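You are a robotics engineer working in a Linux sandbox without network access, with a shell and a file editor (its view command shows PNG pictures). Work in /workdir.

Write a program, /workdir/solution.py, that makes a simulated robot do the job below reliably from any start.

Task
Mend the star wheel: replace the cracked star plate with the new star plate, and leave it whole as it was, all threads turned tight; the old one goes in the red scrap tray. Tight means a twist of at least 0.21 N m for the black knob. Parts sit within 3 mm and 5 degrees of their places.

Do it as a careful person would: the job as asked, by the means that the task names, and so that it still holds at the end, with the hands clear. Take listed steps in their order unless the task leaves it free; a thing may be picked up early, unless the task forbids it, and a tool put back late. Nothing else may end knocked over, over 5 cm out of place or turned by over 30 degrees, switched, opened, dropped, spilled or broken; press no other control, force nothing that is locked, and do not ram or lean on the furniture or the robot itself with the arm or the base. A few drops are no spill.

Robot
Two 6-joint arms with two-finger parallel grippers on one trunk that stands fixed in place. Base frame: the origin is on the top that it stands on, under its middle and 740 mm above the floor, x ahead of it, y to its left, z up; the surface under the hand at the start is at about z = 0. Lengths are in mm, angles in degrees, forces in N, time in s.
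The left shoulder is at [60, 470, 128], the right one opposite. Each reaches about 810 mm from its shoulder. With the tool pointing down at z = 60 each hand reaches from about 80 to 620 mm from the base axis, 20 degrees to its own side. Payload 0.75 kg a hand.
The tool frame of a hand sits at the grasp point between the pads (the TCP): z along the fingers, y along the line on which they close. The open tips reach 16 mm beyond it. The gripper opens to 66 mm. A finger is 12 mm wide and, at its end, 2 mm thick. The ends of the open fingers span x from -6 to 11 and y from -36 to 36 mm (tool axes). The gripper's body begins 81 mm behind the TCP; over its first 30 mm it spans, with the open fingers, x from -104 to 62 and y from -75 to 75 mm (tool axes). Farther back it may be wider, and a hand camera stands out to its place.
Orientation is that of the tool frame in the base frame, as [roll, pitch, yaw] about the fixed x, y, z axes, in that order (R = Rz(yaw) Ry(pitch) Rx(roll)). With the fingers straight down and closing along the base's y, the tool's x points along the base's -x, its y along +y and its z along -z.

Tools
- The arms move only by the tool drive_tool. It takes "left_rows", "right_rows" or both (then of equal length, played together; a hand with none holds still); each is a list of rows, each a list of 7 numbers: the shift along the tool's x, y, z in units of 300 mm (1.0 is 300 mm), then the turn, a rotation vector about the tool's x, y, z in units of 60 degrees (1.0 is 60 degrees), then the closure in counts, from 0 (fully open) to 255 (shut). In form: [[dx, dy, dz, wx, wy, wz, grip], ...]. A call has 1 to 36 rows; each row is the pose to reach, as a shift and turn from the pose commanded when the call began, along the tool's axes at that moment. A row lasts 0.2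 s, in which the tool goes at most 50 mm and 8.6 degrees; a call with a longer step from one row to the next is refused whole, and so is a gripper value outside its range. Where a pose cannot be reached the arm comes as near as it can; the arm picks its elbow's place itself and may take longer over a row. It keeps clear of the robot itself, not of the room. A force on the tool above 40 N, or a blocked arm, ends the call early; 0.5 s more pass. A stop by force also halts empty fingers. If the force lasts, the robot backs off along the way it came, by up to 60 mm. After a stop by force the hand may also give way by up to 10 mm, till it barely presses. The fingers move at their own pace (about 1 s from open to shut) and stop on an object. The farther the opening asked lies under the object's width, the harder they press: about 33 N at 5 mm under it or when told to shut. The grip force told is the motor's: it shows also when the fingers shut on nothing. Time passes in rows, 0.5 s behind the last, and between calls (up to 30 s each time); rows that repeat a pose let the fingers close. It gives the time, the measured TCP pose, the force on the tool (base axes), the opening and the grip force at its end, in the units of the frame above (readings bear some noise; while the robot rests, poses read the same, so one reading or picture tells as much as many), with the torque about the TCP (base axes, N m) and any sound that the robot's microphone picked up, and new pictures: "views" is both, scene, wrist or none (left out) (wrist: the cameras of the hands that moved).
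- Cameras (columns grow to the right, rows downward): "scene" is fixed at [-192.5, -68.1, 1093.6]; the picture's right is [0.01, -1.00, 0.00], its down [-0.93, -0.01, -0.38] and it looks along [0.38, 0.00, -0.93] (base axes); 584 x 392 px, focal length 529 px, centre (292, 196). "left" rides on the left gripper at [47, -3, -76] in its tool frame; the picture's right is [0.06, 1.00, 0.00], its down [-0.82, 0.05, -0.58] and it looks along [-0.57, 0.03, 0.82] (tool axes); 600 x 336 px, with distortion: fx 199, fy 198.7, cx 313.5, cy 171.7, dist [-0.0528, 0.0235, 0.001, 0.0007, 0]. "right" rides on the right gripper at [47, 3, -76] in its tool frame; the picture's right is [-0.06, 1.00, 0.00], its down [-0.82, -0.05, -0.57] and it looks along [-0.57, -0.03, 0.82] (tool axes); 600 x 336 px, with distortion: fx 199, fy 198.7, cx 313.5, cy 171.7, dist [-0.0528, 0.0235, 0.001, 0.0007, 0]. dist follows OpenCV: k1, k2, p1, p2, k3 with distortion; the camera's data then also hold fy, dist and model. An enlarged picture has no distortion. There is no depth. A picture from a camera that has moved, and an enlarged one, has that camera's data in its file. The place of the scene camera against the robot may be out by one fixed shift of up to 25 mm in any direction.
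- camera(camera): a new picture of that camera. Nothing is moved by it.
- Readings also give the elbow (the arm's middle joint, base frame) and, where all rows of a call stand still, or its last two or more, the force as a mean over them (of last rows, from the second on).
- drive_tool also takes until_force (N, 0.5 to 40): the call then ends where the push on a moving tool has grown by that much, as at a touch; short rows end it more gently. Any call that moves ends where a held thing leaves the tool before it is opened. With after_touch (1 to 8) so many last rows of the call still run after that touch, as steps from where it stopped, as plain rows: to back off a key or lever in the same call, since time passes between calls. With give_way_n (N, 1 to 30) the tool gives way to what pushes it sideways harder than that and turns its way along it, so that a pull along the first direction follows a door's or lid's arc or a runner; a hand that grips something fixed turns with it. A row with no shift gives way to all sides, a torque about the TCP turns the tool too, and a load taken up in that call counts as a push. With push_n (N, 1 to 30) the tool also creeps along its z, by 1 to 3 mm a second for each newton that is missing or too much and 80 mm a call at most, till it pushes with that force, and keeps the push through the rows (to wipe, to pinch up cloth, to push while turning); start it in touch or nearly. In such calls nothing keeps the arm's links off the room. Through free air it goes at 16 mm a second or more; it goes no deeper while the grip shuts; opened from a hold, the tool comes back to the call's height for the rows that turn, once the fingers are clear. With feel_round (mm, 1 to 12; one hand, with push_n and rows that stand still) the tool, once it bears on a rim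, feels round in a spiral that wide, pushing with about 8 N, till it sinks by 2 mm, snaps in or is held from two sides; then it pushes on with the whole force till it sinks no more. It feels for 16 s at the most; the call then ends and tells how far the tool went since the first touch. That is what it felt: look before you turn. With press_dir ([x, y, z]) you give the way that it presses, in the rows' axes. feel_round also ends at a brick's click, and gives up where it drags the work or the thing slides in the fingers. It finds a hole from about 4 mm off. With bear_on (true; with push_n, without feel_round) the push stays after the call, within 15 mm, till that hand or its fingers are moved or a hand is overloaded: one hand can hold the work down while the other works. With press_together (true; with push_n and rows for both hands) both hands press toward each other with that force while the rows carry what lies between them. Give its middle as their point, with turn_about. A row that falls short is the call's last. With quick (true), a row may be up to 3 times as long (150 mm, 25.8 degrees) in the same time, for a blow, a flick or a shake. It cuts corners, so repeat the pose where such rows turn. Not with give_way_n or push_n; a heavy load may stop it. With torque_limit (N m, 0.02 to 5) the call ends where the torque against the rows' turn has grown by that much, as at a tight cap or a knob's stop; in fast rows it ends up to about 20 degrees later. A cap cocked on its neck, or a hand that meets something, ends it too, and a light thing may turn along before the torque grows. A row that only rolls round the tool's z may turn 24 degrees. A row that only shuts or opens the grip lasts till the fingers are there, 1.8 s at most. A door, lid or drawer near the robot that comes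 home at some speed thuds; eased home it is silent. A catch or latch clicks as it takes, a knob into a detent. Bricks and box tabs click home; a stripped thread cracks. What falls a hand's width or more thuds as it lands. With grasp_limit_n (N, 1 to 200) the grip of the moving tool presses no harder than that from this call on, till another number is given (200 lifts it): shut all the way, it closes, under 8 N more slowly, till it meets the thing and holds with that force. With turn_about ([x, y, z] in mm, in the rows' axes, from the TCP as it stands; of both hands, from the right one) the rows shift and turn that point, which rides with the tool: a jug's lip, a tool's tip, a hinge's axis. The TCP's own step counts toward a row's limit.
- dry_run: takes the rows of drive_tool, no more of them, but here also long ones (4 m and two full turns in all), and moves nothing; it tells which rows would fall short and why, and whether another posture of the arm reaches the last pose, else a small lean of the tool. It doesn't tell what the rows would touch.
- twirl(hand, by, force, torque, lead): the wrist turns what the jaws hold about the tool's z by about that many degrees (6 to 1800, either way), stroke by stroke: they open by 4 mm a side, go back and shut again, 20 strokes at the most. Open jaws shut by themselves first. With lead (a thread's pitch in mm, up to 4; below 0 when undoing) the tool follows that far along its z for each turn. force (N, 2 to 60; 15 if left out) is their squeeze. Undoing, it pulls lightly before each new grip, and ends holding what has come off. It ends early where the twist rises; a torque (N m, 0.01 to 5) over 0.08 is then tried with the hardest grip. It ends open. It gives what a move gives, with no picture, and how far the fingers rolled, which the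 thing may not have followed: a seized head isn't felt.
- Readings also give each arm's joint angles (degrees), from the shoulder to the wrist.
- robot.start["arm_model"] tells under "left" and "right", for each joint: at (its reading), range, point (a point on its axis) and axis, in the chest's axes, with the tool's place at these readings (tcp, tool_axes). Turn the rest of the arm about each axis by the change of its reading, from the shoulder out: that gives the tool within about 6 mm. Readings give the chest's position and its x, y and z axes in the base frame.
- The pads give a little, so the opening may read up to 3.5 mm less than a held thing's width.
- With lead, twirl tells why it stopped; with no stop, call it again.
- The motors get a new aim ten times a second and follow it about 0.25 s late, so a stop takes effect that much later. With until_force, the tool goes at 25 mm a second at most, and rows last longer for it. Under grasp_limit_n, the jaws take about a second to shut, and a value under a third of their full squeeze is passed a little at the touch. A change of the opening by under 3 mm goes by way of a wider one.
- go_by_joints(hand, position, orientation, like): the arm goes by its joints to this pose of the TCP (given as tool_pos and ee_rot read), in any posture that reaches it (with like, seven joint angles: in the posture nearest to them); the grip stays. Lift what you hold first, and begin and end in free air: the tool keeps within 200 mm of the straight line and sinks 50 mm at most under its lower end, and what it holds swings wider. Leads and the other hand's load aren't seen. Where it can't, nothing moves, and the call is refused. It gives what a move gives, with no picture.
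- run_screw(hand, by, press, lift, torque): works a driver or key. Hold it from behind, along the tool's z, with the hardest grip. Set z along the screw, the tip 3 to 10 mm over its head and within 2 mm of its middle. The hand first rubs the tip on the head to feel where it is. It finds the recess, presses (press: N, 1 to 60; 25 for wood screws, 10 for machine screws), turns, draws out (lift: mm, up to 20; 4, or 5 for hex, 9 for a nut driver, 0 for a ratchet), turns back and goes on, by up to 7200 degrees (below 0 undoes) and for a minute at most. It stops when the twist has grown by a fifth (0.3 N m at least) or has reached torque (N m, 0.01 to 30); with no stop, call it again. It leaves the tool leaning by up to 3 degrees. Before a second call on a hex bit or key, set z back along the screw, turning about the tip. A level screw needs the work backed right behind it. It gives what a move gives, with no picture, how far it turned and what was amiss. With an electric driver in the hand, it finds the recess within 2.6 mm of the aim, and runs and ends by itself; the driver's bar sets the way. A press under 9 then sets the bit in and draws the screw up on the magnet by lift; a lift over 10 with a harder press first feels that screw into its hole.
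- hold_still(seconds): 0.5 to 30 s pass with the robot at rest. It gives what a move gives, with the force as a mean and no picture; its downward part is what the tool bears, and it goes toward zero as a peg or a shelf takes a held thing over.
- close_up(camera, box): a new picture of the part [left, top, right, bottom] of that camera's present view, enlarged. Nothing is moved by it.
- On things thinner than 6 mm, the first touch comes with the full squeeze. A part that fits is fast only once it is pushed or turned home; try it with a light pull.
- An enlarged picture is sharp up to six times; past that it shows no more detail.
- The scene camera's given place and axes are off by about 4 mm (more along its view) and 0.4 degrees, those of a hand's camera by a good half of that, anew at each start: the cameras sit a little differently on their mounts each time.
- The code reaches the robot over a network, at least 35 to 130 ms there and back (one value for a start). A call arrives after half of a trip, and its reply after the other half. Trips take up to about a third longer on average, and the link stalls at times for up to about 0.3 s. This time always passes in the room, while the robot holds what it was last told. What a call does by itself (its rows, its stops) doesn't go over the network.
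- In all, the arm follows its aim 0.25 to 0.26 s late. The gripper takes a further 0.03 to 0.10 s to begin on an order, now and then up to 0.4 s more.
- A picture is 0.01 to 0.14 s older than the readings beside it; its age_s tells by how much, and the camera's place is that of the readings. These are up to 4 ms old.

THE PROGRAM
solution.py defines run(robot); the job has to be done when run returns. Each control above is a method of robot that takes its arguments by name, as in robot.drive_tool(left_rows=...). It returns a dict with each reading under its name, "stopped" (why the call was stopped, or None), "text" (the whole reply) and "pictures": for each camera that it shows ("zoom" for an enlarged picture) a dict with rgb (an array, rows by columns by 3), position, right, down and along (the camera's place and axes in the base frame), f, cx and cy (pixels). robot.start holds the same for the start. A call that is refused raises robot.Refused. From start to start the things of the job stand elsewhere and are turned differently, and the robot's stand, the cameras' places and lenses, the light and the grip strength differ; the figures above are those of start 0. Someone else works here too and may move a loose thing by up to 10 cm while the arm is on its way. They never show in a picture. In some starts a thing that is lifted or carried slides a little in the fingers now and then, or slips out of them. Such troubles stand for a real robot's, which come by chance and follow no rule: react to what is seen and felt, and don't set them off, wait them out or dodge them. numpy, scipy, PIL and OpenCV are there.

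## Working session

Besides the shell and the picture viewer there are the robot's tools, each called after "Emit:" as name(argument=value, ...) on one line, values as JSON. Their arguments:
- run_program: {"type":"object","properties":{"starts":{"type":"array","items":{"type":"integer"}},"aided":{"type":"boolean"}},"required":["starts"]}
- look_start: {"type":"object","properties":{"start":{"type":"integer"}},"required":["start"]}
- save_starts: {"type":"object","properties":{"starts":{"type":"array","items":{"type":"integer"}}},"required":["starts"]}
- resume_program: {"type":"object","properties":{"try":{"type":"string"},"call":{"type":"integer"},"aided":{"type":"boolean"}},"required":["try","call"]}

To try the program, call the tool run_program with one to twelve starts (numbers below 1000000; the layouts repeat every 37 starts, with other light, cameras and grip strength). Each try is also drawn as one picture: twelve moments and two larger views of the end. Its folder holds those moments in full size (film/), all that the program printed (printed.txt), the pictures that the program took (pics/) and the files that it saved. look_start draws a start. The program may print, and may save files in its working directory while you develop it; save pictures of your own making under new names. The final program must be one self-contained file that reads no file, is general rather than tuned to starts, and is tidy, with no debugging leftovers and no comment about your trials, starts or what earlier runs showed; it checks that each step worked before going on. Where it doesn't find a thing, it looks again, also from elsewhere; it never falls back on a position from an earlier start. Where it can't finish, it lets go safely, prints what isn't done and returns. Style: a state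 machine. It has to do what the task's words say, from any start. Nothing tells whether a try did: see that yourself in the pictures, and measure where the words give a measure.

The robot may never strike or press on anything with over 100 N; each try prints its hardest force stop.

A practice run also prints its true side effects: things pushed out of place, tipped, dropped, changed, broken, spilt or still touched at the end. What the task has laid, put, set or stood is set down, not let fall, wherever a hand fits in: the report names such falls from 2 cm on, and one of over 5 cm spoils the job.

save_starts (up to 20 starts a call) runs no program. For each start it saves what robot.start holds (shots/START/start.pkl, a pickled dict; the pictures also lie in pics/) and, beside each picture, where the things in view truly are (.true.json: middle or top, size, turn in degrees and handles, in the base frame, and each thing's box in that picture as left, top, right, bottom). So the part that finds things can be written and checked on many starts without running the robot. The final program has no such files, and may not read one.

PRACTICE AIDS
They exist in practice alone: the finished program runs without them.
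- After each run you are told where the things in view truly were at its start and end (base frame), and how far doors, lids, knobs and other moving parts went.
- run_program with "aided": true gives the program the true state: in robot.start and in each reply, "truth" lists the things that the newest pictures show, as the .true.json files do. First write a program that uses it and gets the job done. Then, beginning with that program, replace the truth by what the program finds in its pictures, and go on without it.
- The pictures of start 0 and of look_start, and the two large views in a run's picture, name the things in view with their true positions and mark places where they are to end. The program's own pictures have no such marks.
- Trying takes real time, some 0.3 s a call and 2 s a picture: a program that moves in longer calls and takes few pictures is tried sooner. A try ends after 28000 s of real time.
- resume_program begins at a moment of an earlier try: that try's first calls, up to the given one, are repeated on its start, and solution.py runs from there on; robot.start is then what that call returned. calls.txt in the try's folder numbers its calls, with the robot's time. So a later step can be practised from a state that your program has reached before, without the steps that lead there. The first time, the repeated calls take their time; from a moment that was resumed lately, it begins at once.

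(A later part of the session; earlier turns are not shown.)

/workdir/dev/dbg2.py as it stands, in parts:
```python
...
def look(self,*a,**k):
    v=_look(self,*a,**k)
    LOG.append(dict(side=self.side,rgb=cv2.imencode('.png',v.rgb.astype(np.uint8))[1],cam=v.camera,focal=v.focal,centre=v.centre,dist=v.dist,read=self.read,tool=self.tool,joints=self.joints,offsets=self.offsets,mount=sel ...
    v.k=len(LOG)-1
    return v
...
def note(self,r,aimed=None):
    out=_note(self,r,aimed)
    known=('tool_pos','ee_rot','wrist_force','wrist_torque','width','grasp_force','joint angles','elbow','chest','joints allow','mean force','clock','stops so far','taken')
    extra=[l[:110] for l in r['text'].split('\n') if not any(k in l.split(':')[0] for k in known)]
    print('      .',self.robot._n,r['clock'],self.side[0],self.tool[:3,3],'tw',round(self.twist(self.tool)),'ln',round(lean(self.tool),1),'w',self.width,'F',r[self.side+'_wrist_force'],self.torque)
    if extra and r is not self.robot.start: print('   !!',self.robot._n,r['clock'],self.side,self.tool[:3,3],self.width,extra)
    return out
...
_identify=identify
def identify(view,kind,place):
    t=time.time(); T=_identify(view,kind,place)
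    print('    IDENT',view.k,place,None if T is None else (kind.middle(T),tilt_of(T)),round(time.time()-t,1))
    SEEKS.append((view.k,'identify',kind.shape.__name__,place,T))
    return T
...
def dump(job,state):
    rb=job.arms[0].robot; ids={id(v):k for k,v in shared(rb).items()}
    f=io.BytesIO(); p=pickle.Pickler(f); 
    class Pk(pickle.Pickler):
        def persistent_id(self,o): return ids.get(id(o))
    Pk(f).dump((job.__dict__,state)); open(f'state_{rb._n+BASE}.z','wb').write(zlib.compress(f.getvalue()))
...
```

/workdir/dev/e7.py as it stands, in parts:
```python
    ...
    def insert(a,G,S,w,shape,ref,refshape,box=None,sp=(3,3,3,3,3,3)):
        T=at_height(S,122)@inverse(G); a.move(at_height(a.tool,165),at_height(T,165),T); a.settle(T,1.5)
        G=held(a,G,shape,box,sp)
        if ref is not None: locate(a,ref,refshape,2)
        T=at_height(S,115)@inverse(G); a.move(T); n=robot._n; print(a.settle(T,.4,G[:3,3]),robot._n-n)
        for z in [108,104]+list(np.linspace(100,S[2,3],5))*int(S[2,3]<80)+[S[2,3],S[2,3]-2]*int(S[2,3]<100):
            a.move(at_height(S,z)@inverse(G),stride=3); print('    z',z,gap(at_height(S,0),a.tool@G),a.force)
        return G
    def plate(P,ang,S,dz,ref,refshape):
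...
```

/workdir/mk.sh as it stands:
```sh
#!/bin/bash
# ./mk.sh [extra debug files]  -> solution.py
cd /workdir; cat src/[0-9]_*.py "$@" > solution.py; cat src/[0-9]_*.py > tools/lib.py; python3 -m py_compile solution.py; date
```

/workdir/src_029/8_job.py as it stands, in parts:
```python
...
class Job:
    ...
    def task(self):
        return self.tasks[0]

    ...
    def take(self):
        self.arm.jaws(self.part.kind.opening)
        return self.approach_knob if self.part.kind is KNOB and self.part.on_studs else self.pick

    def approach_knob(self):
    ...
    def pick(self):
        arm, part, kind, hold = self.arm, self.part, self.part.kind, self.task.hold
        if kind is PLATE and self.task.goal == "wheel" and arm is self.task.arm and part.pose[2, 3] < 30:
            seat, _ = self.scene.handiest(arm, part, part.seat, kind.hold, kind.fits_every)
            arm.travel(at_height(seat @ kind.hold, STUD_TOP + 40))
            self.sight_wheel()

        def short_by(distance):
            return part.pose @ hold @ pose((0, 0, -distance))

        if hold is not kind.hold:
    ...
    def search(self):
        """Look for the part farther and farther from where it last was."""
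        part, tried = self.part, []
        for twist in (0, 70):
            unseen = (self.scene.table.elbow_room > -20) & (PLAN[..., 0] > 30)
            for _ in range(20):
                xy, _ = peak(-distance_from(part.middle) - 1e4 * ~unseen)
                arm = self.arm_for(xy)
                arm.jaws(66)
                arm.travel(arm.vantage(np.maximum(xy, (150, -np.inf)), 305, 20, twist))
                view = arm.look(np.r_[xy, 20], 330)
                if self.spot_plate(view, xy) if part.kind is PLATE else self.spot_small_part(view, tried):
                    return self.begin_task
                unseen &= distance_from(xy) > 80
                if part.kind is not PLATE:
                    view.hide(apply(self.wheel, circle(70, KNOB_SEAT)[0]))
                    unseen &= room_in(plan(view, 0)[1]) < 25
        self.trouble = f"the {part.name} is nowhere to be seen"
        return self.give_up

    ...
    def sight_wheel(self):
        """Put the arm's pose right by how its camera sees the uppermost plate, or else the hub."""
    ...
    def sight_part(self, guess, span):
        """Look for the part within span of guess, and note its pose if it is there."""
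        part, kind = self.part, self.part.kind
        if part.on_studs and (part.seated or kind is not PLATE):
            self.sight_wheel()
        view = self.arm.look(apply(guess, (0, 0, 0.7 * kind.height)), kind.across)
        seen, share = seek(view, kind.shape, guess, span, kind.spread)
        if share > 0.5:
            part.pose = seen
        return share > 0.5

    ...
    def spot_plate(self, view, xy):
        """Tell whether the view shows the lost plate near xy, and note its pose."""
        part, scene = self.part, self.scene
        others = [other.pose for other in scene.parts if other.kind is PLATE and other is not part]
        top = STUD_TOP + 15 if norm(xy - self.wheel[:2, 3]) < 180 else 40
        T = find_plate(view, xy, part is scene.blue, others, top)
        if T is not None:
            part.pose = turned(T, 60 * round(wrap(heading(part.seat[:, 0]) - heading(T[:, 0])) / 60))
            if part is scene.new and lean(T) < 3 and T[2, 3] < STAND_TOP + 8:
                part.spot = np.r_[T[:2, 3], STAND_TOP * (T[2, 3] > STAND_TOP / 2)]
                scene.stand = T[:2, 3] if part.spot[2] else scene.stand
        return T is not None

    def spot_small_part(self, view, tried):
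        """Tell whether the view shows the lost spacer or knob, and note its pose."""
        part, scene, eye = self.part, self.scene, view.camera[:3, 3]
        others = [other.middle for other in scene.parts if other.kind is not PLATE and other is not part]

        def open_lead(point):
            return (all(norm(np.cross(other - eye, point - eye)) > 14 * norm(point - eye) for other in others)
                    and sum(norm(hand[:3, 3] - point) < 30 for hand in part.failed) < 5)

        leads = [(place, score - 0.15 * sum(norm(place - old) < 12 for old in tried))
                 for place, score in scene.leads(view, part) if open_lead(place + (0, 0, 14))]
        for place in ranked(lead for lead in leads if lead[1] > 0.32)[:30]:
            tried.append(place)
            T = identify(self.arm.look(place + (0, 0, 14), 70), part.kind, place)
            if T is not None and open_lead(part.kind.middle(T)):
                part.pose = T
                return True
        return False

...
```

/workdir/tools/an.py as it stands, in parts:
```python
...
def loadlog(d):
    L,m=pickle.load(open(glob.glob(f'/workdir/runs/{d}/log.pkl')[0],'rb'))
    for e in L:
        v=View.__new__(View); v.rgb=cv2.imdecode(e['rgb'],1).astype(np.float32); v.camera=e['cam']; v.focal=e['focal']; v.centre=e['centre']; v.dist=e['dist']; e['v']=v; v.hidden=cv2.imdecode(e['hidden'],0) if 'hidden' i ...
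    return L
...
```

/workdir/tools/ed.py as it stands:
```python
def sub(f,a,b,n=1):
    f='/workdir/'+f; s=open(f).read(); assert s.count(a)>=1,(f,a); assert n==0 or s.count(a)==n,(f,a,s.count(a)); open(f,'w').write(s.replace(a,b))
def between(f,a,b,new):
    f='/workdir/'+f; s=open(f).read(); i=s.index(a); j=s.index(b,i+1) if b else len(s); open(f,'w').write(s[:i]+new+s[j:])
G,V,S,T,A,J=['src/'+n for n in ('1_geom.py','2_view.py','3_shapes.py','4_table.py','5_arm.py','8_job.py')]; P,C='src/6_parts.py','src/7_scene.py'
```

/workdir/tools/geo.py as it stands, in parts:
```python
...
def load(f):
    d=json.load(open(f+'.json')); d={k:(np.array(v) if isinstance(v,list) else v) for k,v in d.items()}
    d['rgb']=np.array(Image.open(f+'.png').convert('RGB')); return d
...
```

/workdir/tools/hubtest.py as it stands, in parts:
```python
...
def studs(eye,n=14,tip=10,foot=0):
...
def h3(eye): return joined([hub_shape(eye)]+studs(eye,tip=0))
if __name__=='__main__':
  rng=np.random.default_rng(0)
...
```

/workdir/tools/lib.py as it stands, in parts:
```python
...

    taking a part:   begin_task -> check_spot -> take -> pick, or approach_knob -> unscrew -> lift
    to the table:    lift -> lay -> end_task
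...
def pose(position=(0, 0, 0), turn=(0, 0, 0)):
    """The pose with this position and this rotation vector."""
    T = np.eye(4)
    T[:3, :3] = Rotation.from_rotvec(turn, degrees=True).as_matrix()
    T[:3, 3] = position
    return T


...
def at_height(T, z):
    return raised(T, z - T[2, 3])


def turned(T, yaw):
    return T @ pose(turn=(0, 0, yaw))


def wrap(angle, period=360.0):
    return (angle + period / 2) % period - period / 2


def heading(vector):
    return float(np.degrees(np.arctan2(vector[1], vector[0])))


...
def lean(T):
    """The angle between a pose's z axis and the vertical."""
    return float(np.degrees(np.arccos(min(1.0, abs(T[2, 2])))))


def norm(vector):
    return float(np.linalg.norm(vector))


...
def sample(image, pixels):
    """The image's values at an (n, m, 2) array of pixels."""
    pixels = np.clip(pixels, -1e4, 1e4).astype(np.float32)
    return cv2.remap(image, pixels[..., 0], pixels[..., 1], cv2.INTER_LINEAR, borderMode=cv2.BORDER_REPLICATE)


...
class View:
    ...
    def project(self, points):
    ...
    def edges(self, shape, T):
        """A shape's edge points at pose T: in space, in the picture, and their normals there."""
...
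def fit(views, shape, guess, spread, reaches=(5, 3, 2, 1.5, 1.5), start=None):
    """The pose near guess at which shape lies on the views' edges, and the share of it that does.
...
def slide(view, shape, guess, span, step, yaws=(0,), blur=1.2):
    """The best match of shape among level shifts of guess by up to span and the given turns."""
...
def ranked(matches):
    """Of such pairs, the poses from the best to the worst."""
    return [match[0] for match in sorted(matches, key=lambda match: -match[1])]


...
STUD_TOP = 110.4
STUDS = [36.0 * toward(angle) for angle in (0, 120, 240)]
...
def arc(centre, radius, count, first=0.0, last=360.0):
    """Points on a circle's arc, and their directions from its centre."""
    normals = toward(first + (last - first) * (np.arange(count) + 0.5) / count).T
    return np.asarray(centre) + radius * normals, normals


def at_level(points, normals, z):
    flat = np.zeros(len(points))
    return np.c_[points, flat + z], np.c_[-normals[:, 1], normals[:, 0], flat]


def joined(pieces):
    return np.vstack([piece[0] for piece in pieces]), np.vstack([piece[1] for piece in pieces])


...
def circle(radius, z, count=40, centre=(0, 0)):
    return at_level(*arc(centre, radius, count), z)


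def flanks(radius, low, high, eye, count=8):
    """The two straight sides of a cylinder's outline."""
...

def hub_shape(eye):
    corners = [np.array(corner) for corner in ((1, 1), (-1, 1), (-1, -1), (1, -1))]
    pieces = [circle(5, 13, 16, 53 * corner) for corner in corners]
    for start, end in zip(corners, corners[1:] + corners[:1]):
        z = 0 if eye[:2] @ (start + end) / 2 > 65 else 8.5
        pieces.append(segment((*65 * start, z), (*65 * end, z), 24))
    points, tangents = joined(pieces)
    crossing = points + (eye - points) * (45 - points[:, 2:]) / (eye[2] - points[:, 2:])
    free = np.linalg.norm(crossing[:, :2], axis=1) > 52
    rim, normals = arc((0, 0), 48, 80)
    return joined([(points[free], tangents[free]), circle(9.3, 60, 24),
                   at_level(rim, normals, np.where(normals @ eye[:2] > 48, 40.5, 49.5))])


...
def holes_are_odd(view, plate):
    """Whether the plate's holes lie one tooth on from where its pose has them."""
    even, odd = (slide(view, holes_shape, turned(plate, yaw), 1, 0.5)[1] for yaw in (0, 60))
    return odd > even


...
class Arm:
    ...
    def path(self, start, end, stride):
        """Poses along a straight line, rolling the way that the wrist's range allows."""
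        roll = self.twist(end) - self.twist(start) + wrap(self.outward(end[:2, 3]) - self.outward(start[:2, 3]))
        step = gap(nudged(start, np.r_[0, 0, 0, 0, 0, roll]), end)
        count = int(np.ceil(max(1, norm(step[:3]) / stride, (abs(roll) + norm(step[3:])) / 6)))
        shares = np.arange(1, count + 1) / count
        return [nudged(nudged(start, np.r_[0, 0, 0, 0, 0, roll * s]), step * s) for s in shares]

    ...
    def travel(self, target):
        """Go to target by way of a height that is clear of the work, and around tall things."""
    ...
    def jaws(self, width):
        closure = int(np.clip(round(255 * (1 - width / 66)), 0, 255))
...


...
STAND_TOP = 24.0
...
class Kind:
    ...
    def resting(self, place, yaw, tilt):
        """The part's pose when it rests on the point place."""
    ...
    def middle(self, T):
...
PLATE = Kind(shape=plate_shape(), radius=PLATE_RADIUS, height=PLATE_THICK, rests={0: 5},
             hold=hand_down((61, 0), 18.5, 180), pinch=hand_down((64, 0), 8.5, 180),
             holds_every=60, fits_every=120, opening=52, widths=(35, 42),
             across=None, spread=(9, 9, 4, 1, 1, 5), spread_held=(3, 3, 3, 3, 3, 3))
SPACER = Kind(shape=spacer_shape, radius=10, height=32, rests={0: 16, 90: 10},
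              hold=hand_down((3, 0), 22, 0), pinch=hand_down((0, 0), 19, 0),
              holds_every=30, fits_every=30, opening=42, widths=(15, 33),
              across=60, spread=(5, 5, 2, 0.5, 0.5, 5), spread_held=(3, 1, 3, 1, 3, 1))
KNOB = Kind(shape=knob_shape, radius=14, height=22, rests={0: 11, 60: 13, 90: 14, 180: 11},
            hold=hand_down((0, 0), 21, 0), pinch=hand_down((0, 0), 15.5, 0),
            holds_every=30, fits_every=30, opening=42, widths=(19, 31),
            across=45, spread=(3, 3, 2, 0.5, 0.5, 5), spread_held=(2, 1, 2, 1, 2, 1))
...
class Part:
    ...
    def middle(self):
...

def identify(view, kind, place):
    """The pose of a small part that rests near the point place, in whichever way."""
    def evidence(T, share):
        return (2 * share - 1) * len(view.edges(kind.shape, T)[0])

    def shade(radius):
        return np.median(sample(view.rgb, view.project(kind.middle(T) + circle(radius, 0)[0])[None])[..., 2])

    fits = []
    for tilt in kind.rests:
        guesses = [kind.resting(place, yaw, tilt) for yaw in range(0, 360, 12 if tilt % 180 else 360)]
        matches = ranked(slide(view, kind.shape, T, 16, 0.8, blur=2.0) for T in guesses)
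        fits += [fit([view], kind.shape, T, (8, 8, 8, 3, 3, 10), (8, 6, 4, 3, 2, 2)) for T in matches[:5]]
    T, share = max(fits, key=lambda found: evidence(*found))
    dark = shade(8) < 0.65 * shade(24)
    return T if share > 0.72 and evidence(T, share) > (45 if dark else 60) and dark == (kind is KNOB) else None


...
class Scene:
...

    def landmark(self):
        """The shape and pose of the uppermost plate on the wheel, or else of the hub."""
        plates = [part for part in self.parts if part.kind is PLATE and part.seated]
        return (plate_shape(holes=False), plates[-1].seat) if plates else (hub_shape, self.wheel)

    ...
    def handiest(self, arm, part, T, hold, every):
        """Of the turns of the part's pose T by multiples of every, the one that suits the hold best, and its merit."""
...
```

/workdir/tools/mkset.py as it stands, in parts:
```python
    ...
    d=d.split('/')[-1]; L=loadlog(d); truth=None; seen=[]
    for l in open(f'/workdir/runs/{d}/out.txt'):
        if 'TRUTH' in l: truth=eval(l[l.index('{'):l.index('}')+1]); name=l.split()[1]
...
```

```bash
cd /workdir && cat dev/dbg2.py dev/drop.py tools/an.py; ls runs | tail -30; grep -n -e IDENT -e DROP -e TRUTH runs/030_start39/out.txt | tail -60 | cut -c1-160 | grep -v None | head; cat tools/resume.py
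```

```text
import pickle, traceback, io, zlib, time, sys
np.set_printoptions(suppress=True,precision=2,linewidth=200)
LOG=[]; SEEKS=[]
_look=Arm.look
def look(self,*a,**k):
    v=_look(self,*a,**k)
    LOG.append(dict(side=self.side,rgb=cv2.imencode('.png',v.rgb.astype(np.uint8))[1],cam=v.camera,focal=v.focal,centre=v.centre,dist=v.dist,read=self.read,tool=self.tool,joints=self.joints,offsets=self.offsets,mount=self.mount,width=self.width,n=self.robot._n,hidden=cv2.imencode('.png',v.hidden)[1],by=sys._getframe(1).f_code.co_name))
    v.k=len(LOG)-1
    return v
Arm.look=look
_note=Arm.note
def note(self,r,aimed=None):
    out=_note(self,r,aimed)
    known=('tool_pos','ee_rot','wrist_force','wrist_torque','width','grasp_force','joint angles','elbow','chest','joints allow','mean force','clock','stops so far','taken')
    extra=[l[:110] for l in r['text'].split('\n') if not any(k in l.split(':')[0] for k in known)]
    print('      .',self.robot._n,r['clock'],self.side[0],self.tool[:3,3],'tw',round(self.twist(self.tool)),'ln',round(lean(self.tool),1),'w',self.width,'F',r[self.side+'_wrist_force'],self.torque)
    if extra and r is not self.robot.start: print('   !!',self.robot._n,r['clock'],self.side,self.tool[:3,3],self.width,extra)
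    return out
Arm.note=note
_seek=seek
def seek(view,shape,guess,span,spread):
    T,s=_seek(view,shape,guess,span,spread)
    print('    seek',getattr(view,'k',None),sys._getframe(1).f_code.co_name,shape.__name__,round(s,2),gap(guess,T),'->',T[:3,3],round(lean(T),1))
    SEEKS.append((getattr(view,'k',None),sys._getframe(1).f_code.co_name,shape.__name__,view.camera,guess,span,spread,T,s))
    return T,s
def tilt_of(T): return round(float(np.degrees(np.arccos(np.clip(T[2,2],-1,1)))))
_identify=identify
def identify(view,kind,place):
    t=time.time(); T=_identify(view,kind,place)
    print('    IDENT',view.k,place,None if T is None else (kind.middle(T),tilt_of(T)),round(time.time()-t,1))
    SEEKS.append((view.k,'identify',kind.shape.__name__,place,T))
    return T
_find_plate=find_plate
def find_plate(view,*a):
    t=time.time(); T=_find_plate(view,*a)
    print('    FINDP',view.k,a[0],None if T is None else (PLATE.middle(T),tilt_of(T)),round(time.time()-t,1))
    SEEKS.append((view.k,'find_plate',a,T))
    return T
def shared(rb): return dict(rb=rb,PLATE=PLATE,SPACER=SPACER,KNOB=KNOB,PH=PLATE.hold,SH=SPACER.hold,KH=KNOB.hold,Arm=Arm,Chain=Chain,Part=Part,Task=Task,Scene=Scene,Table=Table)
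def dump(job,state):
    rb=job.arms[0].robot; ids={id(v):k for k,v in shared(rb).items()}
    f=io.BytesIO(); p=pickle.Pickler(f); 
    class Pk(pickle.Pickler):
        def persistent_id(self,o): return ids.get(id(o))
    Pk(f).dump((job.__dict__,state)); open(f'state_{rb._n+BASE}.z','wb').write(zlib.compress(f.getvalue()))
RESUME=None; BASE=0
def hook(job,name): pass
def jobrun(robot):
    rb=robot
    if RESUME:
        class Up(pickle.Unpickler):
            def persistent_load(self,k): return shared(rb)[k]
        d,name=Up(io.BytesIO(zlib.decompress(RESUME))).load()
        self=Job.__new__(Job); self.__dict__=d; state=getattr(self,name)
    else:
        self=Job(robot); state=self.prepare
    while state:
        print('STATE',state.__name__,rb._n,self.task if self.tasks else '',self.part.spot if self.tasks and state.__name__=='lay' else '',
              (self.part.middle,tilt_of(self.part.pose),'hold',180-tilt_of(self.task.hold)) if state.__name__=='pick' else '')
        if state.__name__=='search':
            found={}
            for c in ('scene',self.arm.side):
                for t in rb.camera(camera=c).get('truth',[]):
                    if 'centre' in t and self.part.name.split()[0] in t['name'] and not any(norm(o.middle-t['centre'])<9 for o in self.scene.parts if o is not self.part): found[tuple(t['centre'])]=t.get('tilt')
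            print('   TRUTH',self.part.name,found,'last',self.part.middle)
        if state.__name__ in ('search','begin_task'): dump(self,state.__name__)
        hook(self,state.__name__)
        try: state=state()
        except Setback as e:
            self.trouble=str(e); print('SETBACK',rb._n,str(e)[:75],[f.name for f in traceback.extract_tb(e.__traceback__)][1:4]); state=self.recover
_run=jobrun
def run(robot):
    out=sys.stdout; sys.stdout=open('out.txt','w',buffering=1)
    try: _run(robot)
    except Exception: print(traceback.format_exc()[-1500:]); out.write('EXC\n')
    sys.stdout=out
    pickle.dump((LOG,SEEKS),open('log.pkl','wb'))

# practice only: lets go of carried parts at random moments
DROP=dict(left=None,rng=None,seen=set())
CHANCE=dict(knob=0.3,spacer=0.35,blue=0.4,cracked=0.4,new=0.4)
def hook(job,name):
    rb=job.arms[0].robot
    if DROP['rng'] is None:
        DROP['rng']=np.random.default_rng(int(np.asarray(job.arms[0].lens['rgb']).astype(np.int64).sum())+BASE)
        real=rb.drive_tool
        def drive_tool(**kw):
            key=[k for k in kw if k.endswith('_rows')][0]; rows=kw[key]
            if DROP['left'] is None or rows[0][6]!=255:
                DROP['left']=None; return real(**kw)
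            if DROP['left']>=len(rows):
                DROP['left']-=len(rows); return real(**kw)
            k=int(DROP['left']); DROP['left']=None
            g=int(255*(1-(job.arm.width+9)/66))
            new=[list(r) for r in rows[:k+5]]
            new+=[list(new[-1]) for _ in range(min(36,k+5)-len(new))]
            for r in new[k:]: r[6]=g
            print('   DROP',job.task,'row',k,'of',len(rows))
            real(**{key:new}); r=real(**{key:[[0]*6+[255]]}); r['stopped']='the held thing left the tool'; return r
        rb.drive_tool=drive_tool
    if name=='lift' and id(job.task) not in DROP['seen']:
        DROP['seen'].add(id(job.task)); DROP.setdefault('keep',[]).append(job.task)
        if DROP['rng'].random()<CHANCE[job.part.name.split()[0]]: DROP['left']=DROP['rng'].uniform(3,42)
import sys,glob,pickle,json; sys.path.insert(0,'/workdir/tools')
from lib import *
from PIL import Image
np.set_printoptions(suppress=True,precision=2,linewidth=200)
def loadlog(d):
    L,m=pickle.load(open(glob.glob(f'/workdir/runs/{d}/log.pkl')[0],'rb'))
    for e in L:
        v=View.__new__(View); v.rgb=cv2.imdecode(e['rgb'],1).astype(np.float32); v.camera=e['cam']; v.focal=e['focal']; v.centre=e['centre']; v.dist=e['dist']; e['v']=v; v.hidden=cv2.imdecode(e['hidden'],0) if 'hidden' in e else np.zeros(v.rgb.shape[:2],np.uint8)
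    return L
def draw(v,items=(),s=1,crop=None):
    im=cv2.resize(v.rgb.astype(np.uint8),None,fx=s,fy=s,interpolation=cv2.INTER_CUBIC)
    for it,c in zip(items,[(255,0,0),(0,255,0),(255,255,0),(255,0,255),(0,255,255)]*5):
        uv=v.edges(*it)[1] if isinstance(it,tuple) else v.project(np.array(it,float).reshape(-1,3))
        for u in uv:
            x,y=int((u[0]+.5)*s),int((u[1]+.5)*s)
            if s>1.5 or not isinstance(it,tuple): cv2.circle(im,(x,y),1,c,-1)
            elif 0<=x<im.shape[1] and 0<=y<im.shape[0]: im[y,x]=c
    if crop: im=im[int(crop[1]*s):int(crop[3]*s),int(crop[0]*s):int(crop[2]*s)]
    return im
def grid(ims,cols,out='/tmp/a.png'):
    w=max(i.shape[1] for i in ims);h=max(i.shape[0] for i in ims);rows=(len(ims)+cols-1)//cols
    M=np.zeros((h*rows,w*cols,3),np.uint8)
    for k,i in enumerate(ims): M[k//cols*h:k//cols*h+i.shape[0],k%cols*w:k%cols*w+i.shape[1]]=i
    Image.fromarray(M).save(out)
028_start19
028_start21
028_start22
028_start23
028_start43
028_start9
029_start37
029_start40
029_start45
029_start47
029_start49
029_start50
029_start51
029_start53
029_start54
029_start55
029_start57
029_start80
030_start38
030_start39
030_start41
030_start42
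030_start44
030_start46
030_start48
030_start52
030_start56
030_start58
030_start59
030_start60
1153:    IDENT 491 [426. 268.   0.] (array([425.74, 283.33,  15.22]), 0) 0.5
# python3 tools/resume.py NTASKS RUN:N RUN:N ... -> dev/res.py ; resume_program at call N-1; picks the state by the clock
import sys,base64
S={}
for a in sys.argv[2:]:
    d,n=a.split(':'); n=int(n)
    clock=float([l for l in open(f'/workdir/runs/{d}/calls.txt') if l.split()[0]==str(n-1)][0].split()[1])
    S[clock]=(n,base64.b64encode(open(f'/workdir/runs/{d}/state_{n}.z','rb').read()).decode())
open('/workdir/dev/res.py','w').write(f'''
import base64
STATES={S!r}
_run0=_run; _hook0=hook; ENDS=[]
class Done(Exception): pass
def hook(job,name):
    if name=='end_task':
        ENDS.append(1)
        if len(ENDS)>={sys.argv[1]}: raise Done
    _hook0(job,name)
def _run(robot):
    global BASE,RESUME
    BASE,b=STATES[min(STATES,key=lambda c:abs(c-robot.start['clock']))]; RESUME=base64.b64decode(b)
    try: _run0(robot)
    except Done: print('mended (partial)')
''')
```

```bash
cd /workdir && ./mk.sh dev/dbg2.py && cat > /tmp/c.py <<'E'
import sys; sys.path.insert(0,'/workdir/tools')
from an import *
L=loadlog('030_start39')
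import re
for l in open('/workdir/runs/030_start39/out.txt'):
    m=re.match(r'\s+IDENT (\d+) \[(.*?)\]',l)
    if not m: continue
    k=int(m[1]); place=np.array(m[2].split(),float)
    if norm(place[:2]-(12,116))>25: continue
    view=L[k]['v']; kind=SPACER
    def evidence(T, share): return (2 * share - 1) * len(view.edges(kind.shape, T)[0])
    fits=[]
    for tilt in kind.rests:
        guesses = [kind.resting(place, yaw, tilt) for yaw in range(0, 360, 12 if tilt % 180 else 360)]
        matches = ranked(slide(view, kind.shape, T, 16, 0.8, blur=2.0) for T in guesses)
        fits += [fit([view], kind.shape, T, (8, 8, 8, 3, 3, 10), (8, 6, 4, 3, 2, 2)) for T in matches[:5]]
    T, share = max(fits, key=lambda found: evidence(*found))
    def shade(radius): return np.median(sample(view.rgb, view.project(kind.middle(T) + circle(radius, 0)[0])[None])[..., 2])
    print(k,place,kind.middle(T),lean(T),share,evidence(T,share),shade(8)/shade(24),view.camera[:3,3])
E
python3 /tmp/c.py; grep -n -e 'STATE search' -e TRUTH -e DROP runs/030_start39/out.txt | cut -c1-200
```

```text
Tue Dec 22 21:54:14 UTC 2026
264 [ 16. 124.   0.] [ 12.41 119.53  14.43] 88.03072275633237 0.6967213114754098 48.0 1.0546931 [138.87 148.46 380.11]
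277 [ 32. 108.   0.] [ 23.06 118.24  24.86] 0.8137491815767489 0.5841584158415841 16.999999999999993 0.8466592 [138.87 148.46 380.11]
315 [  8. 114.   0.] [ 13.2  117.9   16.64] 89.20386924059308 0.6967213114754098 48.0 1.067301 [130.69 134.31 382.87]
319 [ 14. 124.   0.] [  8.52 121.71   4.59] 89.06122317972313 0.7244897959183674 44.00000000000001 1.0887036 [128.12 234.22 383.56]
110:   DROP knob to the table row 13 of 27
118:STATE search 127 knob to the table  
119:   TRUTH knob {(258.0, 354.0, 11.0): 0} last [295.66 490.9  152.13]
311:   DROP knob to the table row 9 of 25
319:STATE search 308 knob to the table  
320:   TRUTH knob {(309.0, 157.0, 11.0): 180} last [227.88 435.85 154.06]
384:STATE search 377 knob to the table  
385:   TRUTH knob {(309.0, 157.0, 11.0): 180} last [307.41 159.67   9.86]
524:   DROP spacer to the table row 0 of 8
532:STATE search 503 spacer to the table  
533:   TRUTH spacer {(372.0, 239.0, 9.0): 90} last [354.98 308.44  29.61]
692:   DROP cracked plate to the tray row 11 of 19
700:STATE search 650 cracked plate to the tray  
701:   TRUTH cracked plate {(220.0, -257.0, 9.0): 0} last [ 223.56 -270.32  216.57]
753:STATE search 700 new plate to the wheel  
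754:   TRUTH new plate {(176.0, 201.0, 26.0): 16} last [142.37 222.16  29.  ]
779:   DROP new plate to the wheel row 10 of 17
787:STATE search 727 new plate to the wheel  
788:   TRUTH new plate {(151.0, 207.0, 29.0): 0} last [141.13 223.14  97.66]
897:   DROP spacer to the wheel row 18 of 24
905:STATE search 825 spacer to the wheel  
906:   TRUTH spacer {(12.0, 116.0, 9.0): 90} last [156.2   87.24 138.5 ]
```

```bash
cd /workdir && cat > /tmp/c2.py <<'E'
import sys; sys.path.insert(0,'/workdir/tools')
from an import *
import re,os,ast
from multiprocessing import Pool
def work(d):
    L=loadlog(d); out=[]; truth=[]; name=''
    for l in open(f'/workdir/runs/{d}/out.txt'):
        m=re.match(r'\s+TRUTH (\w+).*?(\{.*\})',l)
        if m: name=m[1]; truth=list(ast.literal_eval(m[2]))
        m=re.match(r'\s+IDENT (\d+) \[(.*?)\]',l)
        if not m: continue
        k=int(m[1]); place=np.array(m[2].split(),float)
        view=L[k]['v']; kind=SPACER if name=='spacer' else KNOB
        def evidence(T, share): return (2 * share - 1) * len(view.edges(kind.shape, T)[0])
        fits=[]
        for tilt in kind.rests:
            guesses = [kind.resting(place, yaw, tilt) for yaw in range(0, 360, 12 if tilt % 180 else 360)]
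            matches = ranked(slide(view, kind.shape, T, 16, 0.8, blur=2.0) for T in guesses)
            fits += [fit([view], kind.shape, T, (8, 8, 8, 3, 3, 10), (8, 6, 4, 3, 2, 2)) for T in matches[:5]]
        T, share = max(fits, key=lambda found: evidence(*found))
        def shade(radius): return np.median(sample(view.rgb, view.project(kind.middle(T) + circle(radius, 0)[0])[None])[..., 2])
        dist=min([norm(kind.middle(T)[:2]-np.array(t[:2])) for t in truth]+[999])
        out.append((d,k,name,kind.middle(T),share,evidence(T,share),shade(8)/shade(24),dist))
    return out
if __name__=='__main__':
    ds=sorted(d for d in os.listdir('/workdir/runs') if d.startswith('030'))
    with Pool(2) as p: R=sum(p.map(work,ds,1),[])
    pickle.dump(R,open('/tmp/id.pkl','wb'))
    print(len(R))
    for r in R:
        if r[4]>0.63 and r[5]>25 and (r[6]<0.65)==(r[2]=='knob') and not (r[4]>0.72 and r[5]>(45 if r[2]=='knob' else 60) and r[7]<20): print(r[0],r[1],r[2],r[3],round(r[4],2),round(r[5]),round(r[6],2),round(r[7]))
E
time OMP_NUM_THREADS=1 python3 /tmp/c2.py
```

```text
1253
030_start38 41 knob [221.32 223.03  36.04] 0.69 46 0.43 108
030_start38 187 spacer [209.82  53.15  76.89] 0.76 53 0.84 3
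030_start38 189 spacer [209.95  53.12  75.64] 0.76 53 0.84 3
030_start39 111 knob [139.38 219.12  31.24] 0.65 32 0.34 181
030_start39 163 spacer [368.44 242.04  12.75] 0.77 53 1.08 5
030_start39 173 spacer [253.78 374.61  24.12] 0.65 30 0.66 180
030_start39 264 spacer [ 12.41 119.53  14.43] 0.7 48 1.05 4
030_start39 270 spacer [207.48  51.23  73.76] 0.84 70 0.81 206
030_start39 289 spacer [ 209.69 -145.41   32.95] 0.68 35 0.97 328
030_start39 307 spacer [495.52 163.19   5.  ] 0.65 29 0.96 486
030_start39 315 spacer [ 13.2  117.9   16.64] 0.7 48 1.07 2
030_start39 319 spacer [  8.52 121.71   4.59] 0.72 44 1.09 7
030_start39 342 spacer [213.93 107.28  18.62] 0.66 32 0.78 202
030_start39 363 spacer [  7.94 -25.3   14.65] 0.65 29 0.93 141
030_start39 453 spacer [357.35 145.56  14.91] 0.71 41 1.2 347
030_start39 490 spacer [441.88 149.9   11.77] 0.67 33 1.01 431
030_start39 491 spacer [425.74 283.33  15.22] 0.92 86 0.82 446
030_start39 506 spacer [420.03 151.97  -1.39] 0.65 29 1.01 410
030_start41 122 spacer [209.7   49.17  72.81] 0.9 81 0.84 62
030_start41 141 spacer [216.33  65.3   69.6 ] 0.66 31 0.82 76
030_start41 147 spacer [154.88  78.3   71.95] 0.92 86 0.84 59
030_start41 150 spacer [124.01 101.83   9.16] 0.79 56 0.78 89
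030_start41 166 spacer [125.08 107.72  16.19] 0.73 45 0.76 94
030_start44 252 knob [153.46 -15.45  69.41] 0.68 29 0.41 14
030_start46 103 spacer [160.85  17.19  69.06] 0.77 55 0.97 4
030_start46 113 spacer [161.13  17.84  69.41] 0.77 55 0.96 4
030_start48 202 spacer [153.49  77.75  76.76] 0.73 47 0.83 5
030_start48 206 spacer [153.38  78.04  75.98] 0.69 39 0.83 5
030_start48 223 spacer [154.54  79.19  76.43] 0.79 58 0.82 3
030_start48 232 spacer [154.39  79.81  76.05] 0.79 58 0.82 3
030_start48 246 spacer [126.28 118.83  66.54] 0.66 32 1.07 49
030_start48 248 spacer [123.6  103.77  16.03] 0.68 36 1.01 40
030_start48 272 spacer [ 199.59 -155.58   20.14] 0.67 33 0.91 240
030_start48 410 spacer [365.03 351.55   5.85] 0.89 79 0.93 341
030_start52 41 knob [188.01 277.46  27.4 ] 0.69 43 0.35 61
030_start52 46 knob [ 74.54 164.58   8.39] 0.73 46 0.63 106
030_start52 152 spacer [123.71 212.9    6.99] 0.65 29 1.11 8
030_start52 158 spacer [127.63 231.46  43.14] 0.69 37 1.08 27
030_start52 184 spacer [374.45 407.15  10.53] 0.98 98 0.87 324
030_start52 212 spacer [369.91 407.95   9.57] 0.94 90 0.85 321
030_start52 236 spacer [111.93 210.05  20.15] 0.66 31 0.86 9
030_start52 272 spacer [116.43 181.12   7.49] 0.71 41 0.95 25
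030_start52 294 spacer [122.89 207.22   8.47] 0.86 60 1.02 3
030_start52 408 spacer [120.81 221.17  46.04] 0.65 31 0.98 15
030_start52 427 spacer [122.57 180.33   0.46] 0.68 35 1.01 26
030_start52 438 spacer [119.75 219.1   17.82] 0.67 35 0.86 13
030_start52 465 spacer [-36.53   7.14   2.35] 0.64 27 0.9 253
030_start52 483 spacer [128.55 229.96  45.02] 0.64 27 1.07 25
030_start52 484 spacer [120.9 219.8  11. ] 0.66 32 0.75 14
030_start52 491 spacer [123.27 133.25  69.68] 0.75 29 1.04 73
030_start52 519 spacer [373.85 407.64   9.96] 0.99 100 0.87 324
030_start52 526 spacer [373.27 406.68   4.95] 0.99 100 0.88 323
030_start52 529 spacer [368.93 408.16   8.85] 0.94 90 0.86 321
030_start52 565 spacer [244.96 435.79  11.57] 0.99 101 0.83 262
030_start52 572 spacer [244.65 436.33  10.65] 0.96 94 0.83 262
030_start52 583 spacer [244.07 433.86  11.02] 0.97 96 0.83 259
030_start52 594 spacer [119.   197.39   9.35] 0.69 37 0.78 9
030_start52 597 spacer [112.64 184.    58.78] 0.64 27 0.98 23
030_start52 629 spacer [242.7  439.05   6.17] 0.97 96 0.82 263
030_start52 635 spacer [436.76 230.53   9.84] 0.67 33 0.99 318
030_start56 144 spacer [263.12 424.01  19.82] 0.69 38 0.66 113
030_start56 280 knob [373.74 580.08   8.34] 0.93 79 0.42 27
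030_start58 153 spacer [363.7  461.46  11.48] 0.98 98 0.89 37
030_start59 175 spacer [148.64  84.97  77.58] 0.79 59 0.87 8
030_start59 180 spacer [148.63  85.22  76.93] 0.74 49 0.87 8
030_start59 197 spacer [147.84  84.56  70.57] 0.74 49 0.86 9
030_start59 208 spacer [147.86  85.1   70.53] 0.73 47 0.86 9
030_start59 218 spacer [ 198.35 -154.12   13.05] 0.65 29 1.1 239
030_start59 223 spacer [122.97 126.5   71.58] 0.66 32 1.04 56
030_start59 263 spacer [149.6   22.45  76.21] 0.77 55 0.85 8
030_start59 266 spacer [149.55  22.69  76.29] 0.77 55 0.84 8
030_start59 283 spacer [149.73  21.96  75.25] 0.77 56 0.77 8
030_start59 290 spacer [149.64  21.87  75.53] 0.77 56 0.77 8
real	7m57.884s
user	12m13.280s
sys	1m6.120s
```

```bash
cd /workdir && cat > /tmp/e.py <<'E'
import sys; sys.path.insert(0,'/workdir/tools')
from ed import *
# A: studs in the hub's shape
sub(S,'''def hub_shape(eye):
    corners''','''def stud_edges(stud, eye):
    """A stud's flanks and the far side of its tip."""
    foot = np.r_[stud, 0]
    far = heading(foot - eye)
    tip = at_level(*arc((0, 0), 3, 10, far - 70, far + 70), STUD_TOP)
    points, tangents = joined([tip] + flanks(4, 54, 106, eye - foot, 14))
    return points + foot, tangents


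def hub_shape(eye):
    """The bare wheel: its square foot with four screws, its hub and its studs."""
    corners''')
sub(S,'''    rim, normals = arc((0, 0), 48, 80)
    return joined([(points[free], tangents[free]), circle(9.3, 60, 24),
                   at_level(rim, normals, np.where(normals @ eye[:2] > 48, 40.5, 49.5))])''',
'''    rim, normals = arc((0, 0), 48, 80)
    hub = [circle(9.3, 60, 24), at_level(rim, normals, np.where(normals @ eye[:2] > 48, 40.5, 49.5))]
    return joined([(points[free], tangents[free])] + hub + [stud_edges(stud, eye) for stud in STUDS])''')
# size_up
sub(J,'''        self.arm.jaws(self.part.kind.opening)
        return self.approach_knob if self.part.kind is KNOB and self.part.on_studs else self.pick
''','''        arm, task, part = self.arm, self.task, self.part
        arm.jaws(part.kind.opening)
        if part.kind is PLATE and task.goal == "wheel" and arm is task.arm and part.pose[2, 3] < STAND_TOP + 8:
            return self.size_up
        return self.approach_knob if part.kind is KNOB and part.on_studs else self.pick

    def size_up(self):
        """Sight the wheel from where the hand will mount the plate, since the plate will hide it then."""
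        arm, part, hold = self.arm, self.part, self.task.hold
        arm.travel(part.pose @ hold @ pose((0, 0, -56)))
        if not self.sight_part(part.pose, 12):
            return self.search
        hold = pose(turn=(0, 0, -60 * holes_are_odd(arm.look(), part.pose))) @ PLATE.hold
        seat, _ = self.scene.handiest(arm, part, part.seat, hold, PLATE.fits_every)
        arm.travel(at_height(seat @ hold, STUD_TOP + 40))
        self.sight_wheel()
        return self.pick
''')
between(J,'''        if kind is PLATE and self.task.goal == "wheel" and arm is self.task.arm and part.pose[2, 3] < 30:''','''
        def short_by''','')
sub(J,'''        if share > 0.5:
            part.pose = seen
        return share > 0.5''','''        if share > 0.5:
            self.scene.note(part, seen)
        return share > 0.5''')
sub(J,'''            part.pose = turned(T, 60 * round(wrap(heading(part.seat[:, 0]) - heading(T[:, 0])) / 60))
            if part is scene.new and lean(T) < 3 and T[2, 3] < STAND_TOP + 8:
                part.spot = np.r_[T[:2, 3], STAND_TOP * (T[2, 3] > STAND_TOP / 2)]
                scene.stand = T[:2, 3] if part.spot[2] else scene.stand
''','''            scene.note(part, turned(T, 60 * round(wrap(heading(part.seat[:, 0]) - heading(T[:, 0])) / 60)))
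''')
sub(C,'''    def landmark(self):''','''    def note(self, part, T):
        """The part has been seen in the pose T. Where the new plate lies level, it can be laid again."""
        part.pose = T
        if part is self.new and lean(T) < 3 and T[2, 3] < STAND_TOP + 8:
            part.spot = np.r_[T[:2, 3], STAND_TOP * (T[2, 3] > STAND_TOP / 2)]
            self.stand = T[:2, 3] if part.spot[2] else self.stand

    def landmark(self):''')
# B, C
sub(P,'''def identify(view, kind, place):
    """The pose of a small part that rests near the point place, in whichever way."""''','''def identify(view, kind, place, strict):
    """The pose of a small part that rests near the point place, in whichever way; strict: only if it is plain."""''')
sub(P,'''    return T if share > 0.72 and evidence(T, share) > (45 if dark else 60) and dark == (kind is KNOB) else None''',
'''    least_share, least_evidence = (0.72, 45 if dark else 60) if strict else (0.67, 35 if dark else 45)
    return T if share > least_share and evidence(T, share) > least_evidence and dark == (kind is KNOB) else None''')
sub(J,'''        for twist in (0, 70):
            unseen''','''        for twist, strict in ((0, True), (70, False)):
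            unseen''')
sub(J,'self.spot_small_part(view, tried):','self.spot_small_part(view, tried, strict):')
sub(J,'def spot_small_part(self, view, tried):','def spot_small_part(self, view, tried, strict):')
sub(J,'''            T = identify(self.arm.look(place + (0, 0, 14), 70), part.kind, place)''','''            on_its_stud = np.allclose(place, part.seat[:3, 3])
            T = identify(self.arm.look(place + (0, 0, 14), 70), part.kind, place, strict and not on_its_stud)''')
sub(G,'''    taking a part:   begin_task -> check_spot -> take -> pick, or approach_knob -> unscrew -> lift''','''    taking a part:   begin_task -> check_spot -> take -> (size_up ->) pick, or approach_knob -> unscrew -> lift''')
sub('dev/dbg2.py','def identify(view,kind,place):\n    t=time.time(); T=_identify(view,kind,place)','def identify(view,kind,place,strict):\n    t=time.time(); T=_identify(view,kind,place,strict)')
E
python3 /tmp/e.py && sed -n '/def pick/,/def lift/p' src/8_job.py; grep -n -e '!!' runs/030_start52/out.txt | cut -c1-220 | head -20; grep -n SETBACK runs/030_start52/out.txt | cut -c1-200 | head -30
```

```text
    def pick(self):
        arm, part, kind, hold = self.arm, self.part, self.part.kind, self.task.hold

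        def short_by(distance):
            return part.pose @ hold @ pose((0, 0, -distance))

        if hold is not kind.hold:
            clear = kind.height
        elif kind is SPACER and part.on_studs:
            clear = STUD_TOP + 26 - short_by(0)[2, 3]
        else:
            clear = kind.height + 26 - hold[2, 3]
        arm.travel(short_by(clear + 39))
        if not self.sight_part(part.pose, 12):
            return self.search
        arm.move(short_by(clear))
        arm.settle(short_by(clear), 1.5, 3)
        if not self.sight_part(part.pose, 4):
            return self.search
        odd = kind is PLATE and holes_are_odd(arm.look(), part.pose)
        tips_near_table = hold is not kind.hold or (kind is PLATE and part.pose[2, 3] < 12)
        target = raised(short_by(0), 1.0 if tips_near_table else 0.0)
        arm.move(raised(target, 1), stride=5, until_force=18)
        arm.settle(target, 0.6, 1.0 if kind is PLATE or tips_near_table else 1.8)
        part.pose = turned(part.pose, 60 * odd)
        self.shut()
        part.proven += (arm.tool,)
        return self.lift

    def lift(self):
608:   !! 580 755.3 left [ 99.65 205.07  18.98] 41.1 ['stopped in row 2 (left hand): the force on the tool passed its limit at 40 N (the readings are from after the ']
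689:   !! 657 822.4 left [101.06 205.58  18.07] 39.8 ['stopped in row 2 (left hand): the force on the tool passed its limit at 42 N (the readings are from after the ']
755:   !! 719 882.2 left [ 93.33 210.63  18.83] 41.7 ['stopped in row 6 (left hand): the force on the tool changed by as much as was asked; the commanded pose now li']
794:   !! 753 924.7 left [ 99.39 204.89  19.38] 40.3 ['stopped in row 2 (left hand): the force on the tool passed its limit at 41 N (the readings are from after the ']
831:   !! 785 962.5 left [118.89 195.47  53.23] 42.2 ['stopped in row 3 (left hand): the force on the tool changed by as much as was asked; the commanded pose now li']
109:SETBACK 120 the held thing left the tool ['lay', 'set_down', 'travel']
490:SETBACK 459 the held thing left the tool ['lay', 'set_down', 'travel']
609:SETBACK 580 stopped in row 2 (left hand): the force on the tool passed its limit at 40  ['pick', 'settle', 'play']
690:SETBACK 657 stopped in row 2 (left hand): the force on the tool passed its limit at 42  ['pick', 'settle', 'play']
756:SETBACK 719 stopped in row 6 (left hand): the force on the tool changed by as much as w ['pick', 'move', 'follow']
795:SETBACK 753 stopped in row 2 (left hand): the force on the tool passed its limit at 41  ['pick', 'settle', 'play']
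832:SETBACK 785 stopped in row 3 (left hand): the force on the tool changed by as much as w ['pick', 'move', 'follow']
```

```bash
cd /workdir && python3 - <<'E'
import json,glob
for f in sorted(glob.glob('shots/*/pics/000_scene.true.json'))[:2]:
    d=json.load(open(f))
    for t in (d if isinstance(d,list) else d.get('things',d)):
        print({k:v for k,v in t.items() if k!='box'})
    break
E
grep -n -e STATE -e SETBACK -e TRUTH -e DROP runs/030_start46/out.txt | sed -n '/new plate/,$p' | cut -c1-150 | head -60
```

```text
{'name': 'new star plate', 'centre': [247.0, 314.0, 29.0], 'size': [156.0, 160.0, 10.0], 'yaw': -41.0, 'tilt': 0, 'foot_top_z': [24.0, 34.0]}
{'name': 'blue star plate', 'centre': [175.0, 50.0, 97.0], 'size': [156.0, 160.0, 10.0], 'yaw': -90.0, 'tilt': 0, 'foot_top_z': [92.0, 102.0]}
{'name': 'black knob', 'centre': [211.0, 50.0, 113.0], 'size': [30.0, 28.0, 22.0], 'yaw': -90.0, 'tilt': 0, 'foot_top_z': [102.0, 124.0]}
{'name': 'black knob', 'centre': [157.0, 81.0, 113.0], 'size': [30.0, 28.0, 22.0], 'yaw': -90.0, 'tilt': 0, 'foot_top_z': [102.0, 124.0]}
{'name': 'black knob', 'centre': [157.0, 19.0, 113.0], 'size': [30.0, 28.0, 22.0], 'yaw': -90.0, 'tilt': 0, 'foot_top_z': [102.0, 124.0]}
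{'name': 'cracked star plate', 'centre': [175.0, 50.0, 55.0], 'size': [156.0, 160.0, 10.0], 'yaw': -90.0, 'tilt': 0, 'foot_top_z': [50.0, 60.0]}
{'name': 'red scrap tray', 'top': [205.0, -240.0, 4.0], 'size': [200.0, 200.0], 'yaw': -180.0}
{'name': 'plate stand', 'centre': [247.0, 314.0, 12.0], 'size': [100.0, 100.0, 24.0], 'yaw': -61.0, 'tilt': 0, 'foot_top_z': [0.0, 24.0]}
{'name': 'star wheel leaflet', 'centre': [495.0, 7.0, 133.0], 'size': [420.0, 193.0, 265.0], 'yaw': -91.0, 'tilt': 0, 'foot_top_z': [0.0, 265.0]}
{'name': 'masking tape', 'centre': [535.0, -450.0, 13.0], 'size': [112.0, 112.0, 25.0], 'yaw': -90.0, 'tilt': 0, 'foot_top_z': [0.0, 25.0]}
{'name': 'red scrap tray', 'centre': [205.0, -240.0, 14.0], 'size': [210.0, 210.0, 28.0], 'yaw': -90.0, 'tilt': 0, 'foot_top_z': [0.0, 28.0]}
618:STATE begin_task 575 new plate to the wheel  
620:STATE take 576 new plate to the wheel  
622:STATE pick 577 new plate to the wheel  (array([191.51, 221.29,  29.  ]), 0, 'hold', 0)
636:STATE lift 591 new plate to the wheel  
637:   DROP new plate to the wheel row 3 of 6
639:SETBACK 593 the held thing left the tool ['lift', 'move', 'follow']
640:STATE recover 593 new plate to the wheel  
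645:STATE search 597 new plate to the wheel  
646:   TRUTH new plate {(190.0, 224.0, 29.0): 0} last [190.49 223.98  55.13]
650:STATE begin_task 602 new plate to the wheel  
651:STATE take 602 new plate to the wheel  
653:STATE pick 603 new plate to the wheel  (array([195.89, 223.83,  28.16]), 1, 'hold', 0)
665:STATE lift 615 new plate to the wheel  
668:STATE mount 617 new plate to the wheel  
722:SETBACK 670 the new plate does not go onto the studs ['mount']
723:STATE recover 670 new plate to the wheel  
728:STATE unload 674 new plate to the wheel  
749:STATE search 694 new plate to the wheel  
750:   TRUTH new plate {(199.0, 216.0, 29.0): 0} last [195.93 223.86  29.  ]
754:STATE begin_task 699 new plate to the wheel  
755:STATE take 699 new plate to the wheel  
757:STATE pick 700 new plate to the wheel  (array([211.39, 212.96,  23.65]), 2, 'hold', 0)
767:STATE lift 710 new plate to the wheel  
770:STATE mount 712 new plate to the wheel  
818:SETBACK 759 the new plate does not go onto the studs ['mount']
819:STATE recover 759 new plate to the wheel  
824:STATE lift 763 new plate to the wheel  
827:STATE mount 765 new plate to the wheel  
885:SETBACK 822 the new plate does not go onto the studs ['mount']
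886:STATE recover 822 new plate to the wheel  
891:STATE lift 826 new plate to the wheel  
894:STATE mount 828 new plate to the wheel  
950:SETBACK 883 the new plate does not go onto the studs ['mount']
951:STATE recover 883 new plate to the wheel  
956:STATE unload 887 new plate to the wheel  
977:STATE search 907 new plate to the wheel  
978:   TRUTH new plate {(217.0, 204.0, 29.0): 0} last [211.56 212.91  29.  ]
982:STATE begin_task 912 new plate to the wheel  
983:STATE take 912 new plate to the wheel  
985:STATE pick 913 new plate to the wheel  (array([229.02, 199.64,  24.22]), 2, 'hold', 0)
997:STATE lift 925 new plate to the wheel  
1000:STATE mount 927 new plate to the wheel  
1047:SETBACK 973 the new plate does not go onto the studs ['mount']
1048:STATE recover 973 new plate to the wheel  
1053:STATE lift 977 new plate to the wheel  
1056:STATE mount 979 new plate to the wheel  
1101:SETBACK 1023 the new plate does not go onto the studs ['mount']
1102:STATE recover 1023 new plate to the wheel  
1107:STATE lift 1027 new plate to the wheel  
1110:STATE mount 1029 new plate to the wheel  
1163:SETBACK 1081 the new plate does not go onto the studs ['mount']
1164:STATE recover 1081 new plate to the wheel  
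1168:STATE unload 1084 new plate to the wheel  
1189:STATE search 1104 new plate to the wheel  
1190:   TRUTH new plate {(235.0, 194.0, 27.0): 16} last [229.19 199.54  29.  ]
1194:STATE begin_task 1109 new plate to the wheel  
1195:STATE check_spot 1109 new plate to the wheel  
1196:STATE take 1109 new plate to the wheel  
1198:STATE pick 1110 new plate to the wheel  (array([246.82, 192.26,  23.16]), 14, 'hold', 0)
1213:STATE lift 1125 new plate to the wheel  
```

```bash
cd /workdir && cat > /tmp/e.py <<'E'
import sys; sys.path.insert(0,'/workdir/tools')
from ed import *
sub(J,'self.scene.note(part, seen)','part.pose = seen')
sub(J,'scene.note(part, turned(T, 60 * round(wrap(heading(part.seat[:, 0]) - heading(T[:, 0])) / 60)))','part.pose = turned(T, 60 * round(wrap(heading(part.seat[:, 0]) - heading(T[:, 0])) / 60))')
between(C,'    def note(self, part, T):','    def landmark','''    def keep_spot(self, plate):
        """Where a plate is seen lying level, on the table or on the stand, it can be laid again."""
        if lean(plate.pose) < 3:
            plate.spot = np.r_[plate.pose[:2, 3], STAND_TOP * (plate.pose[2, 3] > STAND_TOP / 2)]
            self.stand = plate.spot[:2] if plate.spot[2] else self.stand

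''')
sub(J,'''            return self.search
        hold = pose(turn''','''            return self.search
        self.scene.keep_spot(part)
        hold = pose(turn''')
E
python3 /tmp/e.py && ./mk.sh dev/dbg2.py && awk 'length>120' src/* ; python3 tools/unused.py; ls runs | sed 's/.*start//' | sort -n | uniq | tr '\n' ' '
```

```text
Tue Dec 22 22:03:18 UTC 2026
ring_shape {'eye'}
holes_shape {'eye'}
unused def __str__
set()
0 1 2 3 4 5 6 7 8 9 10 11 12 13 14 15 16 17 18 19 20 21 22 23 37 38 39 40 41 42 43 44 45 46 47 48 49 50 51 52 53 54 55 56 57 58 59 60 80 
```

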